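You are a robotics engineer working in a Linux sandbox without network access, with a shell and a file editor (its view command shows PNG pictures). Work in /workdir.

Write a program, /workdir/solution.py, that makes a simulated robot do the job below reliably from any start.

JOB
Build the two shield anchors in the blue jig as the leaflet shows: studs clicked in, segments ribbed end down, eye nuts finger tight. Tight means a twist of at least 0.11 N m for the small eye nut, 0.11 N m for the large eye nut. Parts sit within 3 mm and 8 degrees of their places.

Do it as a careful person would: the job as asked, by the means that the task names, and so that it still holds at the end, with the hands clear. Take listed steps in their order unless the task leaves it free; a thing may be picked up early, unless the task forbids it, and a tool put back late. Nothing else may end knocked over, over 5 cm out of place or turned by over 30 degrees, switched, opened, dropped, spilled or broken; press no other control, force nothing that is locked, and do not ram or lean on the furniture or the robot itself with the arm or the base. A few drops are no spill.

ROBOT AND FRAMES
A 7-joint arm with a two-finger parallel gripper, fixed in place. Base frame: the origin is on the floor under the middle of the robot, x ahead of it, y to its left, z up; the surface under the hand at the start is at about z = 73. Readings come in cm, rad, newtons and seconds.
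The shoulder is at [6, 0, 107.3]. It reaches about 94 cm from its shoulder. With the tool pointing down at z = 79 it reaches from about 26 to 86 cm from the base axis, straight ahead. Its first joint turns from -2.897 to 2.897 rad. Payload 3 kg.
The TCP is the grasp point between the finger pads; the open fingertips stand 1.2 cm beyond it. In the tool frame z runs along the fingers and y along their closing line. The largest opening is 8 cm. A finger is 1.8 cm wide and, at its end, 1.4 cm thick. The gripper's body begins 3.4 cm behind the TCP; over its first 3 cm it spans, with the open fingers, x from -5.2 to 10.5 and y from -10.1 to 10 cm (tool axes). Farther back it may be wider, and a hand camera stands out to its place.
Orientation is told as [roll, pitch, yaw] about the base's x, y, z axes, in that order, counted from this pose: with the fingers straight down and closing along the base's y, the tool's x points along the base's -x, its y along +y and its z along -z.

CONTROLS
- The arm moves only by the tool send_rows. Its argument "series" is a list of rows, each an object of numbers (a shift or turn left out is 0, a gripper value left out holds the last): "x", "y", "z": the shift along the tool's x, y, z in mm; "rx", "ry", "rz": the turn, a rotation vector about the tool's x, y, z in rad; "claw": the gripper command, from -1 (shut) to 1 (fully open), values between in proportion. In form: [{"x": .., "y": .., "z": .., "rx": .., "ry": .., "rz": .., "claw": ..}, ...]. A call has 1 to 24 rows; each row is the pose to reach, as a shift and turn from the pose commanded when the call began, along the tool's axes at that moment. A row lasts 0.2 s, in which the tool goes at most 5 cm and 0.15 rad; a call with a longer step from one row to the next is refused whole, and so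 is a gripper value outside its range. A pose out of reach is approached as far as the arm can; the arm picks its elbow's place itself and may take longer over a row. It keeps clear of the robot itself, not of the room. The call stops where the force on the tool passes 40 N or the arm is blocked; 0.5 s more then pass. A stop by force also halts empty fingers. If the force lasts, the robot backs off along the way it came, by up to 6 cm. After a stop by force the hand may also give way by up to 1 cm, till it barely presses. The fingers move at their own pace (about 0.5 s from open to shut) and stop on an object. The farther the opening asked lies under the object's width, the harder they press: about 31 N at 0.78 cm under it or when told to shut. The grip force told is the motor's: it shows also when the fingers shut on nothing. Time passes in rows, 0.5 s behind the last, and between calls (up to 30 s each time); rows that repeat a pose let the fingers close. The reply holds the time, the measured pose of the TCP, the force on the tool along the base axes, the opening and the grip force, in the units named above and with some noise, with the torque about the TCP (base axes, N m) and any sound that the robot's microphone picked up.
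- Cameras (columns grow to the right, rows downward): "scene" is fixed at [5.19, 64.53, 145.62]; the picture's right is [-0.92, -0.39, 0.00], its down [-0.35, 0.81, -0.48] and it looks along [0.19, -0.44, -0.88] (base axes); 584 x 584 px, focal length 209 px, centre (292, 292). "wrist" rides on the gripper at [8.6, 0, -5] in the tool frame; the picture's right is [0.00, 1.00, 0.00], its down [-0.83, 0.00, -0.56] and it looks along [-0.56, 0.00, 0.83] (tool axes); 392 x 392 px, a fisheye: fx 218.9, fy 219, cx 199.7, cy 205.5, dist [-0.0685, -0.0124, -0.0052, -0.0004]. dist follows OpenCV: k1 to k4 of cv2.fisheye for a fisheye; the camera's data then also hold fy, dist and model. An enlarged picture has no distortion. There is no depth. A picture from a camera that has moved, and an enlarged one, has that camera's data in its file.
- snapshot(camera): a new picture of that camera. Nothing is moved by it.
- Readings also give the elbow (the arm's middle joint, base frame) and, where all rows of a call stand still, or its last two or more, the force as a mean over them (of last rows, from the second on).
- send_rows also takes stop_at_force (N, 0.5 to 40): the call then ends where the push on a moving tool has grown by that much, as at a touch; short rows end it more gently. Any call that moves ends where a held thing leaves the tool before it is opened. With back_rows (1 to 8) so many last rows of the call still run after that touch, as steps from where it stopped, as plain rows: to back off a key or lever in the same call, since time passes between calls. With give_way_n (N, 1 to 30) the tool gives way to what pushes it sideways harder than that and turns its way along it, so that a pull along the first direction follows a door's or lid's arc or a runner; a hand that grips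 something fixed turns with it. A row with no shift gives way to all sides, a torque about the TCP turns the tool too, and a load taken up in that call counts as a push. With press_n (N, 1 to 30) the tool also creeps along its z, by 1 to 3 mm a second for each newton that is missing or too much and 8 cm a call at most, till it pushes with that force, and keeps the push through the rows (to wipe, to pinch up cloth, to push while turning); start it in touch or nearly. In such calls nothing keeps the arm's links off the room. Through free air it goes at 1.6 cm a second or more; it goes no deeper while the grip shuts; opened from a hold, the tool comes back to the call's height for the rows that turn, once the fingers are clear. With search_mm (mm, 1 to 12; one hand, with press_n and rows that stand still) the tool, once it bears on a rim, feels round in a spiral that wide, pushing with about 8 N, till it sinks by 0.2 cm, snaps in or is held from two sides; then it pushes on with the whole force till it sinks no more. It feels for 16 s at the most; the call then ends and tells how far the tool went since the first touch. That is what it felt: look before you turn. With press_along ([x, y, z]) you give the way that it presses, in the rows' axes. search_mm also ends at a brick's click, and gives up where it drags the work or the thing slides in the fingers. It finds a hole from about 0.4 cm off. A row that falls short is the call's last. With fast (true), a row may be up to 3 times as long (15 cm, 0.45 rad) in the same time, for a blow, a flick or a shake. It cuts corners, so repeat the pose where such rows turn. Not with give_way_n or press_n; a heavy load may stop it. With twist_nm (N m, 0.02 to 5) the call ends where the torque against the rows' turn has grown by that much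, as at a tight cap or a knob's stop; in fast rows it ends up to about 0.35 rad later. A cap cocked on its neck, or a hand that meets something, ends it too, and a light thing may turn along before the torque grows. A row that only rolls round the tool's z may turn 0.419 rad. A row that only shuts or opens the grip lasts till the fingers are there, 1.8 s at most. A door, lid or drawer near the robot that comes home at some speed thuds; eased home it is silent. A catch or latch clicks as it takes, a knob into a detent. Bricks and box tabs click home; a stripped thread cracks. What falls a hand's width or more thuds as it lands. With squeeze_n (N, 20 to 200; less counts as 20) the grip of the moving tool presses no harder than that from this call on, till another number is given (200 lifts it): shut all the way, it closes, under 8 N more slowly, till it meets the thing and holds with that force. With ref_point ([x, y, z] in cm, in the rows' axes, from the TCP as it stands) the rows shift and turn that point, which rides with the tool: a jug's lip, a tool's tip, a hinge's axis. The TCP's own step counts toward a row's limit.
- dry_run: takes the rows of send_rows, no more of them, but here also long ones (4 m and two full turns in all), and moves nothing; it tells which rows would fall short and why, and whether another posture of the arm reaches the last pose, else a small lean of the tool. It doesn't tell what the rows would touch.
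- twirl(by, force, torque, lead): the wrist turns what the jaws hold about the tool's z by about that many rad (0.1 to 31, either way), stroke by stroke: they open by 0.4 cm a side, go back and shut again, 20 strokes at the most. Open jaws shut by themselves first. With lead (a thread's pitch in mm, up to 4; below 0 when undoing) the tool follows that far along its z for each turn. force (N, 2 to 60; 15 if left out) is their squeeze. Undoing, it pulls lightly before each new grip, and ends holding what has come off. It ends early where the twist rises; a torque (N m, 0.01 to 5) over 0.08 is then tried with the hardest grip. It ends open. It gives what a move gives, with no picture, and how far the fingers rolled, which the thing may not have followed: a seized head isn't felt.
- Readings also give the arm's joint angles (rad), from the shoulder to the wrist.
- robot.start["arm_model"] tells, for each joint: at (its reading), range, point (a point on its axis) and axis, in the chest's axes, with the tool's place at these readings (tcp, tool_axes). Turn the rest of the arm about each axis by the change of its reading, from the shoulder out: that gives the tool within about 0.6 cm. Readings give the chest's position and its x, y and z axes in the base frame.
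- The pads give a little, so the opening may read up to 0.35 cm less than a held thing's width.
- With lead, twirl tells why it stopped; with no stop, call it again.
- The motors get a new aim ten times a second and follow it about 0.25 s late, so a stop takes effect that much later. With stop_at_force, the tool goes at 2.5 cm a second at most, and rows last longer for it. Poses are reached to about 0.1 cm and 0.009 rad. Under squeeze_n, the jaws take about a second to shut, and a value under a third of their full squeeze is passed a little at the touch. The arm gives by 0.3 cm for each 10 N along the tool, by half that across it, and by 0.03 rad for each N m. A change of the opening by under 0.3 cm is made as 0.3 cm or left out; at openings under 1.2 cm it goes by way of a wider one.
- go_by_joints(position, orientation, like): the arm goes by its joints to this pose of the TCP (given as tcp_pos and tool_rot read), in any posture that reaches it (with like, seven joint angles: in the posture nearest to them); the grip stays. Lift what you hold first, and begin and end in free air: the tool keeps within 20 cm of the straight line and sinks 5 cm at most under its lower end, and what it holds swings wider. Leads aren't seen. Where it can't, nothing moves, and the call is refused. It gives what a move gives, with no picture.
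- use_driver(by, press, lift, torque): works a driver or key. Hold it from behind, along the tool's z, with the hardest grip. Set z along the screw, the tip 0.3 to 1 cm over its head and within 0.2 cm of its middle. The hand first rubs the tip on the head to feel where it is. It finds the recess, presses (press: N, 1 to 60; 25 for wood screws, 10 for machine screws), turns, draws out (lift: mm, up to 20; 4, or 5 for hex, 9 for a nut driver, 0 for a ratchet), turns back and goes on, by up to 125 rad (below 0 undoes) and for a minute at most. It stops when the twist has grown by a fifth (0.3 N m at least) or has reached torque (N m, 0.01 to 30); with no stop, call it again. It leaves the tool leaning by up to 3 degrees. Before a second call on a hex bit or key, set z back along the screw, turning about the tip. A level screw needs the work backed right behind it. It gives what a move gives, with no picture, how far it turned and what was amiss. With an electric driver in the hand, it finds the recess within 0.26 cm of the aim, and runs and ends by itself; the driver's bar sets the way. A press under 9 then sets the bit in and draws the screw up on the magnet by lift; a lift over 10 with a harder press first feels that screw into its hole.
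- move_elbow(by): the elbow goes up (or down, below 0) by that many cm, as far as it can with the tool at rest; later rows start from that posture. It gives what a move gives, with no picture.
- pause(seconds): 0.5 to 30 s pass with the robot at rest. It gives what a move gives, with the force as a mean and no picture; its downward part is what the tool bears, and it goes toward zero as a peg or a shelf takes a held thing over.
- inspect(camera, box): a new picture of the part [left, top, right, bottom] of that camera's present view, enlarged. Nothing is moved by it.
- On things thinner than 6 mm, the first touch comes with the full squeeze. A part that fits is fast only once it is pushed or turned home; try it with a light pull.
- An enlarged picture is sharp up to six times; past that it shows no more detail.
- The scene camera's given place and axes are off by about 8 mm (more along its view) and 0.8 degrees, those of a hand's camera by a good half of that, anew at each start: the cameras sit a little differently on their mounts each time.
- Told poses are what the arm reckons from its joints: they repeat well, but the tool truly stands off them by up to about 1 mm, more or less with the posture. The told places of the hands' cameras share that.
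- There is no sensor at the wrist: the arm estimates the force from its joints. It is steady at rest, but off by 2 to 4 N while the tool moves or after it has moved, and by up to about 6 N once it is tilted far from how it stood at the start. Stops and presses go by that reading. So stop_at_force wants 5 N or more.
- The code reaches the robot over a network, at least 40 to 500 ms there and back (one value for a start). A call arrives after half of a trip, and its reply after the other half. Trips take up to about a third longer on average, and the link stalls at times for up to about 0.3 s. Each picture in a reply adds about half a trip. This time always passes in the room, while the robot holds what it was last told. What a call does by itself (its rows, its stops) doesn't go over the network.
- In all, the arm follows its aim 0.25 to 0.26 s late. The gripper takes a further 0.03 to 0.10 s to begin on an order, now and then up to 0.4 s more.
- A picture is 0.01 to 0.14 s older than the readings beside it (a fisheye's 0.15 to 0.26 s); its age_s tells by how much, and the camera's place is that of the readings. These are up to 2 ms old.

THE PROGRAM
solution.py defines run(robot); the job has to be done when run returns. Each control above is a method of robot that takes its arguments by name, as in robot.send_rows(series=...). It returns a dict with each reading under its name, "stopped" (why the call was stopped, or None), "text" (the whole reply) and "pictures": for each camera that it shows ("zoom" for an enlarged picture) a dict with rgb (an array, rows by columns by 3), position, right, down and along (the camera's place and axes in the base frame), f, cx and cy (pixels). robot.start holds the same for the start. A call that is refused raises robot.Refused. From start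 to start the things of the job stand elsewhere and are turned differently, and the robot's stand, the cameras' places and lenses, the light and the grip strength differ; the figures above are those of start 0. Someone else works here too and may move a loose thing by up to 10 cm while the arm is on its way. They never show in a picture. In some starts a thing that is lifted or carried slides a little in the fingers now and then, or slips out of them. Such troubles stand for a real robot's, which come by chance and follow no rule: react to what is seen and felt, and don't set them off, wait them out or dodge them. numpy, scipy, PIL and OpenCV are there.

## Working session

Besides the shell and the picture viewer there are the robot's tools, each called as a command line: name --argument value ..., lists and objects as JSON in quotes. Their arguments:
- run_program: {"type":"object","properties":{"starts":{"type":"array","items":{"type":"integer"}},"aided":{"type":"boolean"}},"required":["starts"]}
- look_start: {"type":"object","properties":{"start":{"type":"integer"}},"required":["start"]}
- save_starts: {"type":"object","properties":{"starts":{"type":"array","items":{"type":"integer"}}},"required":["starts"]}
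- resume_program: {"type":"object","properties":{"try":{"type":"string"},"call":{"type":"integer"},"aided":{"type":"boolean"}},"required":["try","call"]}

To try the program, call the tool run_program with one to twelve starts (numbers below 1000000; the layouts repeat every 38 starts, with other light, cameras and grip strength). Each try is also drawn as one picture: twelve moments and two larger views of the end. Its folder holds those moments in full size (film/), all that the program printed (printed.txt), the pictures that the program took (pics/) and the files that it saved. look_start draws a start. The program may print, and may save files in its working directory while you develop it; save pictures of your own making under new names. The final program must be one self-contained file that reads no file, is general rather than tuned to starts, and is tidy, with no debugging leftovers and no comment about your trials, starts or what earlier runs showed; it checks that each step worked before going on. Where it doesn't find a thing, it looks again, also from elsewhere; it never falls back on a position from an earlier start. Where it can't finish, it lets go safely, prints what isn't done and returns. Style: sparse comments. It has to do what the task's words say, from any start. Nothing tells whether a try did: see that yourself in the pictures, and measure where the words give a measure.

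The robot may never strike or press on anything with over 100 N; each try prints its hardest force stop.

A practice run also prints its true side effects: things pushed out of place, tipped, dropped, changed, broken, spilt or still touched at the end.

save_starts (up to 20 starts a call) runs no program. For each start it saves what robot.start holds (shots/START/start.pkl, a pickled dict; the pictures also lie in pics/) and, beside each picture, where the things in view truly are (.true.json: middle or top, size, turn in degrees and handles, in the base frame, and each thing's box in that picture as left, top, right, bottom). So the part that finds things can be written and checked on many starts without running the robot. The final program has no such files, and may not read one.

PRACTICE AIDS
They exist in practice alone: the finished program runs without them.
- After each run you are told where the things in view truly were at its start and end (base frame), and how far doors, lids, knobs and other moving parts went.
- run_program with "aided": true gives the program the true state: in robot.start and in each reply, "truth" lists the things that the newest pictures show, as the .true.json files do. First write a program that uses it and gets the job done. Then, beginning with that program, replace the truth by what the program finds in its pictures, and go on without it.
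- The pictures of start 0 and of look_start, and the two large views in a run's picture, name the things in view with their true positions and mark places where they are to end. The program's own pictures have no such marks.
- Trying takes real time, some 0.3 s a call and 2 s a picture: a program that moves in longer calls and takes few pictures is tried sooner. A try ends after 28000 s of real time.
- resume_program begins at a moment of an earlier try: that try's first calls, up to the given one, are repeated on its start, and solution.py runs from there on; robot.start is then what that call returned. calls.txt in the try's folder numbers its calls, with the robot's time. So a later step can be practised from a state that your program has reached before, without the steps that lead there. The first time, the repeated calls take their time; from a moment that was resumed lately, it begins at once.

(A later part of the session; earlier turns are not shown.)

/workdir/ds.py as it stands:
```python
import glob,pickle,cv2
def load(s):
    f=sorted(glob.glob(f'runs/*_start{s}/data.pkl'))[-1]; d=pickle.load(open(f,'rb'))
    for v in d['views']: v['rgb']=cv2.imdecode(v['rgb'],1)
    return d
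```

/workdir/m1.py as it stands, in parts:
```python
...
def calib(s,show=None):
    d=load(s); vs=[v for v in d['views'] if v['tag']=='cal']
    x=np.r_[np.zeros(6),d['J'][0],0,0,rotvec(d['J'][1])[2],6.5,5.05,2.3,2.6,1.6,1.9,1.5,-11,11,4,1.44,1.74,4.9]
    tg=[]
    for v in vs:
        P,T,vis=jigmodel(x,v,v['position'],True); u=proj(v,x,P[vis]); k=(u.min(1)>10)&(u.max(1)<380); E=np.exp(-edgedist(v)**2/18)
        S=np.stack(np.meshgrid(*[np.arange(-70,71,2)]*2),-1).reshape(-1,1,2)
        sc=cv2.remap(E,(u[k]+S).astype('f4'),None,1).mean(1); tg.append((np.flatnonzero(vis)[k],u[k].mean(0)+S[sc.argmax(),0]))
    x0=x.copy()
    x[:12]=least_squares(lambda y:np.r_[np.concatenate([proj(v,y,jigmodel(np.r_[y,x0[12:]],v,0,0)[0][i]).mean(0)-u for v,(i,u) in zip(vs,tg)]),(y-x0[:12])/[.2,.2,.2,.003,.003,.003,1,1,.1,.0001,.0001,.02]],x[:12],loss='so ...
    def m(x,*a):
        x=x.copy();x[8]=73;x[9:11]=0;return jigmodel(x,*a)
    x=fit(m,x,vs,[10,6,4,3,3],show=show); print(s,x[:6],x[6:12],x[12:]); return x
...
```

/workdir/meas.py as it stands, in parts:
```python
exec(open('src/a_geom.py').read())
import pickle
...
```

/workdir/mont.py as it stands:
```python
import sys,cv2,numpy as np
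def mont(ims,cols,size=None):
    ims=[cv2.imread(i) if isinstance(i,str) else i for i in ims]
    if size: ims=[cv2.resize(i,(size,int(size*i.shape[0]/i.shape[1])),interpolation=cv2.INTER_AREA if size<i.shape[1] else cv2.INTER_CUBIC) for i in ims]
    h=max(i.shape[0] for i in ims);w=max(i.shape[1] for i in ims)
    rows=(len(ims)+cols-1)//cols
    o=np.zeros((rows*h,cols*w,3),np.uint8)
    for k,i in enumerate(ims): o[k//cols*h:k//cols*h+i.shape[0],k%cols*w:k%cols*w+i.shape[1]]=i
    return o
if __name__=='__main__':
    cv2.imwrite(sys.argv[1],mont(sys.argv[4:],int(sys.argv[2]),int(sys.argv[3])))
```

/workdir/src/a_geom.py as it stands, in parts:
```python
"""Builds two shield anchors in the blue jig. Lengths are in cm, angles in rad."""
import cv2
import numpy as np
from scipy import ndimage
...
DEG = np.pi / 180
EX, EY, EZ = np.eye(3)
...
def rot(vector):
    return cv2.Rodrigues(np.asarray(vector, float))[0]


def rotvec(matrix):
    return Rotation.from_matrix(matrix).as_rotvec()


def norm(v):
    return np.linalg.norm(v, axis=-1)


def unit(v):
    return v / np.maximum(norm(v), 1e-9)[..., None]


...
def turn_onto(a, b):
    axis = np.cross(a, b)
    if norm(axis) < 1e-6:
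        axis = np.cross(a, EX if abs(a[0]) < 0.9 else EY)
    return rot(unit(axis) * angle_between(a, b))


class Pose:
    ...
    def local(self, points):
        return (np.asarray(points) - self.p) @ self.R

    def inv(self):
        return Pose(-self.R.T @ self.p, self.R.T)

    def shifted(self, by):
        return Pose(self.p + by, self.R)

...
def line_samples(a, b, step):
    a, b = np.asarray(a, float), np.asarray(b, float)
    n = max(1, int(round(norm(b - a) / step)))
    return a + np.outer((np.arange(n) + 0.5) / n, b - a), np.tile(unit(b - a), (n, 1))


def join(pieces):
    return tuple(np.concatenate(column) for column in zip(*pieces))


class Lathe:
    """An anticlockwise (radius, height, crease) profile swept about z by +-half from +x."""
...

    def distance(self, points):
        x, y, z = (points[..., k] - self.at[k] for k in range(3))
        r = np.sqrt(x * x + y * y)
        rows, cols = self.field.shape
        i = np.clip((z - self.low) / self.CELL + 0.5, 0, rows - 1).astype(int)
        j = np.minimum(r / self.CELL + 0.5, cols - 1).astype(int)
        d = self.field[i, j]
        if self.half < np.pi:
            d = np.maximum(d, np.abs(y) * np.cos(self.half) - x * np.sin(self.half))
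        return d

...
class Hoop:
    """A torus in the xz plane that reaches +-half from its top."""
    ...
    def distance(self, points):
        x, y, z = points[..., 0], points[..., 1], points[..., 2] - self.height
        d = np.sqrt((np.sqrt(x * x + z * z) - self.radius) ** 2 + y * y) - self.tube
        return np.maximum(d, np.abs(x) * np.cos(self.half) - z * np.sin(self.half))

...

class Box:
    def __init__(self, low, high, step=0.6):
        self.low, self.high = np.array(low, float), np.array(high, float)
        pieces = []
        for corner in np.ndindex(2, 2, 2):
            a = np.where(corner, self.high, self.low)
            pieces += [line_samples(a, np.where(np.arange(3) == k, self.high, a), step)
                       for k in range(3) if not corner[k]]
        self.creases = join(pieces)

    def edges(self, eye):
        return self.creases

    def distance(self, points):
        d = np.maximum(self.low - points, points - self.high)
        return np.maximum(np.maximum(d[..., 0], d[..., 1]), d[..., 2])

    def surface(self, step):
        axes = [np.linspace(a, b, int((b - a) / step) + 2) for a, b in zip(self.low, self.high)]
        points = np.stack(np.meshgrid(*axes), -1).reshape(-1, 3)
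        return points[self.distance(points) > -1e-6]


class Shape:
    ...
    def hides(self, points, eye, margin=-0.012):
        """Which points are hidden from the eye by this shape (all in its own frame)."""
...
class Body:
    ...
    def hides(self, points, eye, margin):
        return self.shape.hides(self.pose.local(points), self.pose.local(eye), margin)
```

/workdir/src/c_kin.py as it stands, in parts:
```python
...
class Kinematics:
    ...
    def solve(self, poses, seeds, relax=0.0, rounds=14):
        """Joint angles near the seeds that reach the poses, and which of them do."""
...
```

View /workdir/tmp/a.png

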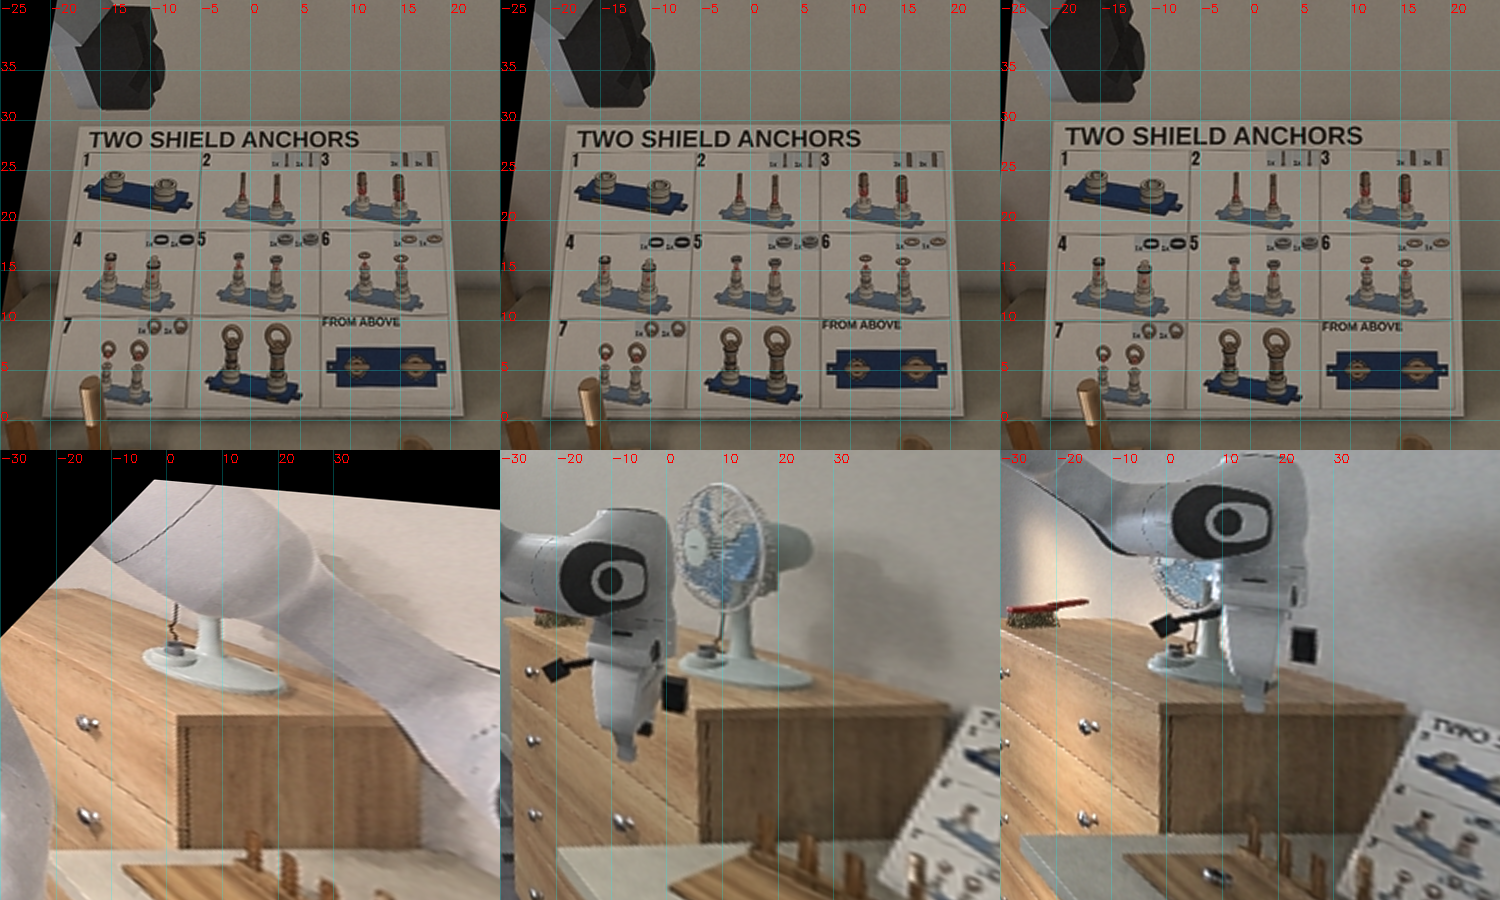

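```bash
cd /workdir
cat > src/b_models.py <<'E'


# ---------------------------------------------------------------- the things of the job

TABLE_Z = 73.0
CUP_X = (-6.5, 6.5)
CUP_TOP = 5.0
BOARD_TOP = 0.9
RACK_TOP = 2.7
SLOTS_X = (1.5, -3.5, -8.5)
SIZES = ("small", "large")


def make_parts(size):
    r = (0.8, 1.0)[size]
    tall, long = (10.8, 12.3)[size], (7.4, 8.6)[size]
    inner, outer = r + 0.04, r + 0.62

    def part(kind, finish, solids, **dims):
        return Shape(kind, solids, size=size, finish=finish, name=f"{SIZES[size]} {kind}", **dims)

    def ring(kind, finish, hole, rim, height, bevel):
        profile = [(hole, bevel, 1), (rim, bevel, 1), (rim, height - bevel, 1), (hole, height - bevel, 1)]
        if kind == "ferrule":
            profile[:1] = [(hole, height - 0.3, 1), (rim - 0.14, height - 0.3, 0), (rim - 0.14, bevel, 1)]
        return part(kind, finish, [Lathe(profile)], rim=rim, height=height)

    stud = Lathe([(0, 0, 0), (1.5 * r, 0, 1), (1.5 * r, 1.2, 1), (r - 0.02, 2.2, 0), (r - 0.02, tall - 3.6, 0),
                  (r - 0.05, tall - 3.6, 0), (r - 0.05, tall - 0.13, 0), (r - 0.15, tall, 2), (0, tall, 0)])
    segment = Lathe([(inner + 0.2, 0, 1), (outer, 0, 1), (outer, 3.25, 0), (outer + 0.16, 3.45, 0),
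                     (outer + 0.16, 3.65, 1), (outer, 3.65, 0), (outer, long - 0.62, 0.6),
                     (outer - 0.22, long, 1.5), (inner, long, 1.5), (inner, 0.8, 0)], 54 * DEG)
    collar = Lathe([(r, 0.04, 1), (2.2 * r, 0.04, 1), (2.2 * r, 1.6 * r - 0.04, 1), (r, 1.6 * r - 0.04, 1)])
    parts = [part("stud", "bronze", [stud], rim=r, height=tall),
             part("segment", "bronze", [segment], rim=outer, height=long, inner=inner),
             ring("band", "black", r + 0.67, r + 0.83, 1.0, 0.03),
             ring("ferrule", "steel", r + 0.055, r + 0.8, 1.2, 0.01),
             ring("washer", "bronze", r + 0.05, r + 1.2, 0.3, 0.04),
             part("eye nut", "bronze", [collar, Hoop(2.9 * r, 0.8 * r, 3.56 * r, 2.3)], rim=2.2 * r,
                  height=7.26 * r, unit=r)]
    return {p.kind: p for p in parts}


def make_jig():
    solids = [Box((-11, -4, 0), (11, 4, 1.4))]
    for x, r in zip(CUP_X, (2.3, 2.6)):
        solids.append(Lathe([(r - 0.86, 1.4, 0), (r, 1.4, 1), (r, CUP_TOP, 1), (r - 0.7, CUP_TOP, 1),
                             (r - 0.86, CUP_TOP - 0.14, 1)], at=(x, 0, 0), step=0.35))
    return Shape("jig", solids)


def make_board(size):
    block, rack = (2.2, 2.5)[size], (1.3, 1.4)[size]
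    ends = (1.9, 2.25)[size]
    return Shape("board", [Box((-11.5, -11, 0), (11.5, 11, BOARD_TOP)),
                           Box((-8.5 - ends, 8 - rack, BOARD_TOP), (1.5 + ends, 8 + rack, RACK_TOP)),
                           Box((7.5 - block, 8 - block, BOARD_TOP), (7.5 + block, 8 + block, RACK_TOP))])


class FingerEdges(Shape):
    """The edges of the two fingers that the wrist camera sees well."""
    LINES = [((0.88, 0.96, -0.45), (0.88, 0.96, 0.85)), ((0.8, 0.84, -0.53), (-0.8, 0.84, -0.53)),
             ((-0.88, 0.1, -0.53), (-0.88, 0.75, -0.53)), ((0.88, 0.1, 1.01), (0.88, 0.85, 1.01)),
             ((0.88, 0.88, -0.6), (0.88, 1.6, -1.7))]

    def __init__(self, opening):
        out = opening / 2 * EY
        self.lines = join([line_samples((a + out) * (1, s, 1), (b + out) * (1, s, 1), 0.07)
                           for a, b in self.LINES for s in (-1, 1)])
        self.middle = np.zeros(3)

    def edges(self, eye):
        return self.lines


class Hand(Shape):
    """The gripper as boxes in the tool frame, its fingers swept from one opening to another."""
    BODY = [Box((-2.1, -10.3, -6.5), (2.1, 10.3, -3.4)), Box((-3.0, -10.3, -12.3), (3.0, 10.3, -6.0)),
            Box((-5.3, -1.7, -8.2), (0, 1.7, -4.1)), Box((6.8, -1.8, -8.4), (10.7, 1.8, -4.3)),
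            Box((0, -1, -9.8), (8, 1, -6.5)), Box((-4.5, -8.8, -15.6), (4.5, 4.5, -10.3))]
    FINGER = [((-0.9, 0, -0.6), (0.9, 1.45, 1.2)), ((-1.0, 0.8, -1.4), (1.0, 2.15, -0.55)),
              ((-1.05, 1.3, -3.4), (1.05, 2.65, -1.4))]

    def __init__(self, opening, shut=None):
        shut = opening if shut is None else shut
        self.fingers = []
        for low, high in self.FINGER:
            ends = np.array([low + shut / 2 * EY, high + opening / 2 * EY])
            self.fingers += [Box(x.min(0), x.max(0)) for x in (ends, ends * (1, -1, 1))]
        self.solids = self.fingers
        self.middle, self.reach = np.array([0, 0, -1.0]), opening / 2 + 3.6


PARTS = [make_parts(size) for size in (0, 1)]
BOARDS = [make_board(size) for size in (0, 1)]
JIG = make_jig()
LEAFLET = Shape("leaflet", [Box((-21, 0, 0.3), (21, 0.3, 30), 1.0)])
E
python3 - <<'E'
s=open('src/b_models.py').read()
s=s.replace("""    inner, outer = r + 0.04, r + 0.62
""","""    inner, outer = r + 0.04, 1.5 * r + 0.22
""").replace('r + 0.67, r + 0.83','outer + 0.05, outer + 0.21').replace('r + 0.055, r + 0.8,','r + 0.055, outer + 0.19,').replace('r + 0.05, r + 1.2,','r + 0.05, outer + 0.58,')
open('src/b_models.py','w').write(s)
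s=open('src/a_geom.py').read()
a=s.index('class Box:'); b=s.index('    def distance(self, points):\n        d = np.maximum(self.low')
s=s[:a]+'''class Box:
    def __init__(self, low, high, step=0.6):
        self.low, self.high, self.step = np.array(low, float), np.array(high, float), step
        self.corners = np.where(list(np.ndindex(2, 2, 2)), self.high, self.low)

    @functools.cached_property
    def creases(self):
        return join([line_samples(self.corners[k], self.corners[k + bit], self.step)
                     for k in range(8) for bit in (1, 2, 4) if not k & bit])

    def edges(self, eye):
        return self.creases

'''+s[b:]
s=s.replace('import cv2\n','import functools\nimport itertools\n\nimport cv2\n')
open('src/a_geom.py','w').write(s)
E
cat > src/d_vision.py <<'E'


# ---------------------------------------------------------------- pictures and model fitting

class Picture:
    BINS = 8
    OUTSIDE = 255

    def __init__(self, data, mount=Pose(), fingers=None):
        axes = np.array([data["right"], data["down"], data["along"]]).T
        self.told = Pose(data["position"], rot(rotvec(axes)))
        self.pose = self.told @ mount
        self.f, self.centre = data["f"], np.array([data["cx"], data["cy"]]) - 0.5
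        self.fisheye = data["dist"] if data.get("model") == "fisheye" else None
        self.rgb = np.asarray(data["rgb"])
        self.size = np.array(self.rgb.shape[1::-1])
        self.fingers = fingers

    def pixels(self, points, pose=None):
        v = (pose or self.pose).local(points)
        if self.fisheye is None:
            return v[..., :2] / np.maximum(v[..., 2:], 0.1) * self.f + self.centre
        off = np.minimum(np.arctan2(norm(v[..., :2]), v[..., 2]), 1.4)
        off = off * np.polyval([*self.fisheye[::-1], 1], off * off)
        return unit(v[..., :2]) * off[..., None] * self.f + self.centre

    def shows(self, points, border=4):
        pixels = self.pixels(points)
        return np.all((pixels > border) & (pixels < self.size - 1 - border), -1)

    def scale(self, point):
        return self.f / max(self.pose.local(point)[2], 1)

    @functools.cached_property
    def tones(self):
        """Log brightness and two log colour ratios."""
        smooth = cv2.GaussianBlur(self.rgb.astype('f4'), (0, 0), 0.8)
        tones = np.log(smooth + 25) @ np.float32([[0.3, 0.5, 0.2], [2, -2, 0], [0, 1.5, -1.5]]).T
        tones[..., 1:] = cv2.GaussianBlur(tones[..., 1:], (0, 0), 0.9)
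        return tones

    @functools.cached_property
    def gradient(self):
        gx, gy = (cv2.Sobel(self.tones, -1, *order, scale=1 / 8) for order in ((1, 0), (0, 1)))
        a, b = np.sum(gx * gx - gy * gy, -1), 2 * np.sum(gx * gy, -1)
        return np.sqrt(np.hypot(a, b)), np.arctan2(b, a) / 2

    @functools.cached_property
    def grain(self):
        return max(float(np.percentile(self.gradient[0], 35)), 0.0025)

    @functools.cached_property
    def gaps(self):
        """For each edge direction, the distance to the nearest such edge in quarter pixels."""
        strength, angle = self.gradient
        strength = np.maximum(strength - 0.5 * cv2.GaussianBlur(strength, (0, 0), 3), 0) / self.grain
        dx, dy = (np.int16(30 * strength * f(angle)) for f in (np.cos, np.sin))
        edge = cv2.Canny(dx, dy, 45, 110, L2gradient=True) > 0
        gaps = np.full((self.BINS, *edge.shape), self.OUTSIDE, np.uint8)
        for k in range(self.BINS):
            alike = edge & (np.cos(2 * (angle - k * np.pi / self.BINS)) > np.cos(42 * DEG))
            gap = cv2.distanceTransform(np.uint8(~alike), cv2.DIST_L2, 3)
            gaps[k, 2:-2, 2:-2] = 4 * np.minimum(gap, 63)[2:-2, 2:-2]
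        return gaps

    def sample(self, image, pixels):
        return cv2.remap(image, np.float32(pixels), None, cv2.INTER_LINEAR, borderMode=cv2.BORDER_REPLICATE)

    def normals(self, points, tangents):
        along = unit(self.pixels(points + 0.01 * tangents) - self.pixels(points))
        return along[:, ::-1] * (1, -1)

    def clear(self, points, others):
        seen = np.ones(len(points), bool)
        for other in others:
            seen &= ~other.hides(points, self.pose.p, -0.06)
        if self.fingers:
            seen &= ~self.fingers.hides(points, self.pose.p, 0.04)
        return seen

    def outline(self, body, others=()):
        points, tangents = body.shape.edges(body.pose.local(self.pose.p))
        points, tangents = body.pose(points), tangents @ body.pose.R.T
        seen = self.clear(points, others)
        return points[seen], tangents[seen]

    def match(self, points, tangents, reach):
        """Pixels to the nearest good edge across each tangent, its quality, and pixels per cm of shift."""
        pixels, normals = self.pixels(points), self.normals(points, tangents)
        reach = max(2.0, reach * self.scale(points.mean(0)))
        steps = np.arange(-np.ceil(2 * reach) - 2, np.ceil(2 * reach) + 2.1, 0.5)
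        line = pixels[:, None] + normals[:, None] * steps[:, None]
        along = normals[:, None, ::-1] * (1, -1)
        profile = sum(self.sample(self.tones, line + k * along) for k in (-3, -1.5, 0, 1.5, 3)) / 5
        slope = norm(profile[:, 2:] - profile[:, :-2])
        left, mid, right, steps = slope[:, :-2], slope[:, 1:-1], slope[:, 2:], steps[2:-2]
        quality = ((mid > left) & (mid >= right)) * mid ** 2 / (mid ** 2 + (2.5 * self.grain) ** 2)
        best = np.argmax(quality * mid ** 0.3 * np.exp(-0.5 * (steps / reach) ** 2), 1)
        at = np.arange(len(best)), best
        offsets = steps[best] + np.clip(0.25 * (right - left)[at] / ((2 * mid - left - right)[at] + 1e-9), -1, 1)
        gain = np.stack([np.sum((self.pixels(points + 0.01 * e) - pixels) * normals, 1) for e in np.eye(3)], 1)
        return offsets, quality[at], gain * 100

    def votes(self, points, tangents, shifts, blur):
        """Edge support for the points at each shift, and how many of them lie in the picture."""
        normals = self.normals(points, tangents)
        bins = np.round(np.arctan2(normals[:, 1], normals[:, 0]) * self.BINS / np.pi).astype('i4') % self.BINS
        x, y, z = np.float32(self.pose.local(points)).T[:, None] + np.float32(shifts @ self.pose.R).T[..., None]
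        zoom = np.float32(self.f) / np.maximum(z, 1)
        width, height = map(int, self.size)
        cols = np.clip(x * zoom + np.float32(self.centre[0] + 0.5), 0, width - 1).astype('i4')
        rows = np.clip(y * zoom + np.float32(self.centre[1] + 0.5), 0, height - 1).astype('i4')
        gaps = self.gaps.take((bins * height + rows) * width + cols)
        sigma = 4 * max(1.0, blur * self.scale(points.mean(0)))
        worth = np.exp(-0.5 * (np.arange(256, dtype='f4') / np.float32(sigma)) ** 2)
        worth[self.OUTSIDE] = 0
        return worth.take(gaps).sum(1), np.sum(gaps != self.OUTSIDE, 1)


def grid(reach, step):
    axes = [np.arange(-round(r / step), round(r / step) + 1) * step for r in reach]
    return np.stack(np.meshgrid(*axes, indexing='ij'), -1).reshape(-1, len(reach))


def thin(points, tangents, count):
    keep = np.linspace(0, len(points) - 1, min(count, len(points))).astype(int)
    return points[keep], tangents[keep]


def slide(body, pictures, shifts, blur, others=(), count=90):
    """The body at the shift that the pictures' edges support best."""
    votes, seen = np.zeros(len(shifts)), np.full(len(shifts), 0.15 * count)
    for picture in pictures:
        points, tangents = picture.outline(body, others)
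        near = picture.shows(points, -norm(shifts).max() * picture.scale(body.middle))
        if near.sum() > 8:
            more = picture.votes(*thin(points[near], tangents[near], count), shifts, blur)
            votes, seen = votes + more[0], seen + more[1]
    best = np.argmax(votes / seen)
    return Body(body.shape, body.pose.shifted(shifts[best]), (votes / seen)[best])


def edge_rows(picture, points, tangents, reach):
    """Robustly weighted least-squares terms of the edges in one picture, and their agreement."""
    offsets, quality, gain = picture.match(points, tangents, reach)
    scale = picture.scale(points.mean(0))
    sigma = max(0.7, 0.5 * reach * scale)
    weight = np.sqrt(quality / (1 + (offsets / sigma) ** 2) * min(1, 50 / len(points))) / sigma
    agreement = quality * np.exp(-0.5 * (offsets / max(0.9, 0.02 * scale)) ** 2)
    return gain * weight[:, None], offsets * weight, agreement


def fit(body, pictures, spread, others=(), reach=0.25, axes=np.eye(3)):
    """Fits the pose to the edges. Spread is its prior error: shifts and turns along the given axes."""
    prior, pose = body.pose, body.pose
    frame = np.kron(np.eye(2), axes.T) / np.array(spread)[:, None]
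    slack = np.zeros((len(pictures), 3))
    stiffness = np.repeat([25.0] * (len(pictures) - 1) + [100.0], 3)
    for k, part in enumerate((1, 1, 0.6, 0.6, 0.35, 0.2, 0.1, 0.1)):
        if k % 3 == 0:
            outlines = [picture.outline(Body(body.shape, pose), others) for picture in pictures]
            outlines = [(pose.local(points), tangents @ pose.R) for points, tangents in outlines]
        middle = pose(body.shape.middle)
        rows = [np.c_[frame, np.zeros((6, slack.size))], np.c_[np.zeros((slack.size, 6)), np.diag(stiffness)]]
        goals = [frame @ np.r_[body.middle - middle, rotvec(prior.R @ pose.R.T)], -stiffness * slack.ravel()]
        agreement = [np.zeros(10)]
        for n, (picture, (points, tangents)) in enumerate(zip(pictures, outlines)):
            points, tangents = pose(points) + slack[n], tangents @ pose.R.T
            inside = picture.shows(points)
            if inside.sum() > 8:
                gain, offsets, agree = edge_rows(picture, points[inside], tangents[inside], max(reach * part, 0.03))
                rows.append(np.c_[gain, np.cross(points[inside] - middle, gain), np.kron(np.eye(len(slack))[n], gain)])
                goals.append(offsets)
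                agreement.append(agree)
        A, b = np.concatenate(rows), np.concatenate(goals)
        step = np.linalg.solve(A.T @ A, A.T @ b)
        pose = pose.turned(rot(step[3:6]), middle).shifted(step[:3])
        slack += step[6:].reshape(-1, 3)
    return Body(body.shape, pose, np.concatenate(agreement).mean())


def best_of(bodies):
    return max(bodies, key=lambda body: body.score)


def calibrate(jig, jig_pictures, finger_pictures):
    """The wrist camera's true pose on its told one, and the jig, from views of the jig and the fingers."""
    targets = [(p, jig, 1.6) for p in jig_pictures]
    targets += [(p, Body(FingerEdges(opening), p.fingers.pose), 1.2) for p, opening in finger_pictures]
    mount, pose, slack = Pose(), jig.pose, np.zeros((len(targets), 3))

    def placed(body):
        return Body(JIG, pose) if body is jig else body

    def adjust(terms):
        nonlocal mount, pose, slack
        spread = np.array([1.0] * 3 + [0.015] * 3 + [5, 5, 0.3, 0.002, 0.002, 0.1])
        stiffness = np.repeat([16.0 if body is jig else 60.0 for _, body, _ in targets], 3)
        rows = [np.diag(np.r_[1 / spread, stiffness])]
        error = np.r_[mount.p, rotvec(mount.R), pose.p - jig.pose.p, rotvec(pose.R @ jig.pose.R.T)]
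        trust = 1 / np.sqrt(1 + np.repeat(norm(slack), 3) ** 2 * (stiffness / 3) ** 2)
        rows[0][12:] *= trust[:, None]
        goals = [-np.r_[error / spread, stiffness * trust * slack.ravel()]]
        for n, ((picture, body, _), (points, gain, offsets)) in enumerate(zip(targets, terms)):
            turned = gain @ picture.pose.R
            of_jig = np.c_[gain, np.cross(points - pose.p, gain)] * (body is jig)
            rows.append(np.c_[-turned, -np.cross(picture.pose.local(points), turned), of_jig,
                              np.kron(np.eye(len(slack))[n], gain)])
            goals.append(offsets)
        A, b = np.concatenate(rows), np.concatenate(goals)
        step = np.linalg.solve(A.T @ A, A.T @ b)
        mount = mount @ Pose(step[:3], rot(step[3:6]))
        pose = pose.turned(rot(step[9:12])).shifted(step[6:9])
        slack = slack + step[12:].reshape(-1, 3)
        for picture, _, _ in targets:
            picture.pose = picture.told @ mount

    for wide in (1, 0.5, 0.2):
        for n, (picture, body, far) in enumerate(targets):
            step = wide * far / 12
            shifts = grid((wide * far, wide * far, wide * far / 3), step) * (1, 1, 4)
            shifts = shifts @ turn_onto(EZ, body.pose.p - picture.pose.p).T
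            slack[n] = slide(placed(body), [picture], shifts, step).pose.p - placed(body).pose.p
        for reach in (0.2, 0.15, 0.1, 0.06, 0.04, 0.03):
            terms, scores = [], []
            for n, (picture, body, _) in enumerate(targets):
                points, tangents = body.shape.edges(placed(body).pose.local(picture.pose.p))
                points, tangents = placed(body).pose(points) + slack[n], tangents @ placed(body).pose.R.T
                inside = picture.shows(points)
                gain, offsets, agreement = edge_rows(picture, points[inside], tangents[inside], reach)
                terms.append((points[inside], gain, offsets))
                scores.append(agreement.mean())
            adjust(terms)
    DEBUG['cal'] = slack, scores
    return mount, Body(JIG, pose, np.median(scores) * (np.median(norm(slack)) < 0.15))
E
cat > build.sh <<'E'
#!/bin/bash
cat src/[a-w]_*.py > lib.py; echo "DEBUG={}" >> lib.py
E
chmod +x build.sh; ./build.sh; cat > t1.py <<'E'
from lib import *
from ds import load
from mont import mont
import time,pickle,sys
np.set_printoptions(precision=3,suppress=True,linewidth=200)
def draw(p,bodies,edges=False,others=(),z=1):
    im=cv2.resize(p.rgb[...,::-1].copy(),None,fx=z,fy=z,interpolation=cv2.INTER_CUBIC)
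    if edges: im[p.gaps.min(0)==0]=(255,0,0)
    for b in bodies:
        P,T=p.outline(b,[o for o in others if o is not b])
        for u in np.round((p.pixels(P[p.shows(P)])+.5)*z-.5).astype(int): im[u[1],u[0]]=(0,255,0)
    return im[::-1,::-1].copy()
def cal(d):
    vs=d['views']; ms=[Pose(*v['tcp']).inv()@Picture(v).told for v in vs]
    M=Pose(np.mean([m.p for m in ms],0),Rotation.from_matrix([m.R for m in ms]).mean().as_matrix())
    jp=[Picture(v) for v in vs if v['tag']=='cal']; fp=[]
    for v in vs:
        if v['tag']=='fing':
            p=Picture(v); p.fingers=Body(Hand(30),p.told@M.inv()); fp.append((p,v['w']))
    m,j=calibrate(Body(JIG,Pose(*d['J'])),jp,fp); return m,j,jp,fp,M
if __name__=='__main__':
  ims=[]
  for s in (0,1,2,8):
    t=time.time(); m,j,jp,fp,M=cal(load(s)); sl,sc=DEBUG['cal']
    print(s,m.p,rotvec(m.R),j.pose.p,rotvec(j.pose.R)/DEG,j.score,round(time.time()-t,1)); print(norm(sl),np.array(sc)); print(sl[-4:]@fp[0][0].fingers.pose.R)
    ims+=[draw(jp[2],[j],1)]+[draw(p,[Body(FingerEdges(w),p.fingers.pose)]) for p,w in fp[:3]]
  cv2.imwrite('tmp/a.png',mont(ims,4))
E
python3 t1.py
```

```text
0 [-0.401 -0.291 -0.693] [-0.004  0.001  0.001] [36.535 48.995 72.943] [-0.053 -0.051 -0.001] 0.777283799744547 1.6
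[0.029 0.063 0.033 0.048 0.061 0.016 0.029 0.074 0.075 0.034 0.048 0.037 0.014 0.021 0.003 0.008] [0.79  0.786 0.617 0.559 0.709 0.757 0.804 0.684 0.84  0.768 0.67  0.628 0.956 0.903 0.876 0.798]
[[ 0.001 -0.013 -0.002]
 [ 0.014  0.017 -0.001]
 [-0.002 -0.     0.002]
 [ 0.007  0.001  0.005]]
1 [-0.218 -0.26  -0.611] [-0.005  0.006  0.003] [49.837 33.58  72.875] [ -0.051   0.046 -44.897] 0.83504544429348 1.6
[0.029 0.042 0.062 0.074 0.047 0.03  0.046 0.055 0.061 0.044 0.078 0.052 0.02  0.022 0.008 0.015] [0.88  0.837 0.652 0.608 0.775 0.833 0.862 0.723 0.872 0.878 0.672 0.648 0.939 0.894 0.873 0.773]
[[ 0.005 -0.019 -0.004]
 [ 0.008  0.02  -0.003]
 [-0.001  0.008  0.002]
 [ 0.006 -0.012  0.006]]
2 [-0.183  0.012 -0.196] [-0.001 -0.006 -0.   ] [60.446 30.018 72.874] [ -0.076   0.097 -44.907] 0.8176069772020536 1.6
[0.038 0.052 0.065 0.061 0.052 0.017 0.034 0.081 0.049 0.02  0.052 0.046 0.015 0.022 0.004 0.007] [0.882 0.838 0.663 0.594 0.712 0.783 0.867 0.724 0.855 0.846 0.698 0.646 0.956 0.905 0.883 0.797]
[[ 0.002 -0.014 -0.005]
 [ 0.015  0.016 -0.   ]
 [-0.003  0.003  0.001]
 [ 0.006 -0.003  0.004]]
8 [ 0.145 -0.306 -1.651] [-0.008  0.006  0.003] [32.113 51.34  72.949] [  0.001  -0.071 -44.544] 0.71628417750129 1.5
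[0.043 0.071 0.037 0.068 0.059 0.032 0.034 0.062 0.069 0.058 0.09  0.049 0.024 0.03  0.006 0.009] [0.762 0.717 0.577 0.596 0.716 0.751 0.706 0.63  0.731 0.68  0.614 0.579 0.741 0.892 0.773 0.777]
[[-0.001 -0.022 -0.009]
 [ 0.015  0.026  0.   ]
 [-0.002  0.002  0.006]
 [ 0.006 -0.003  0.005]]
```

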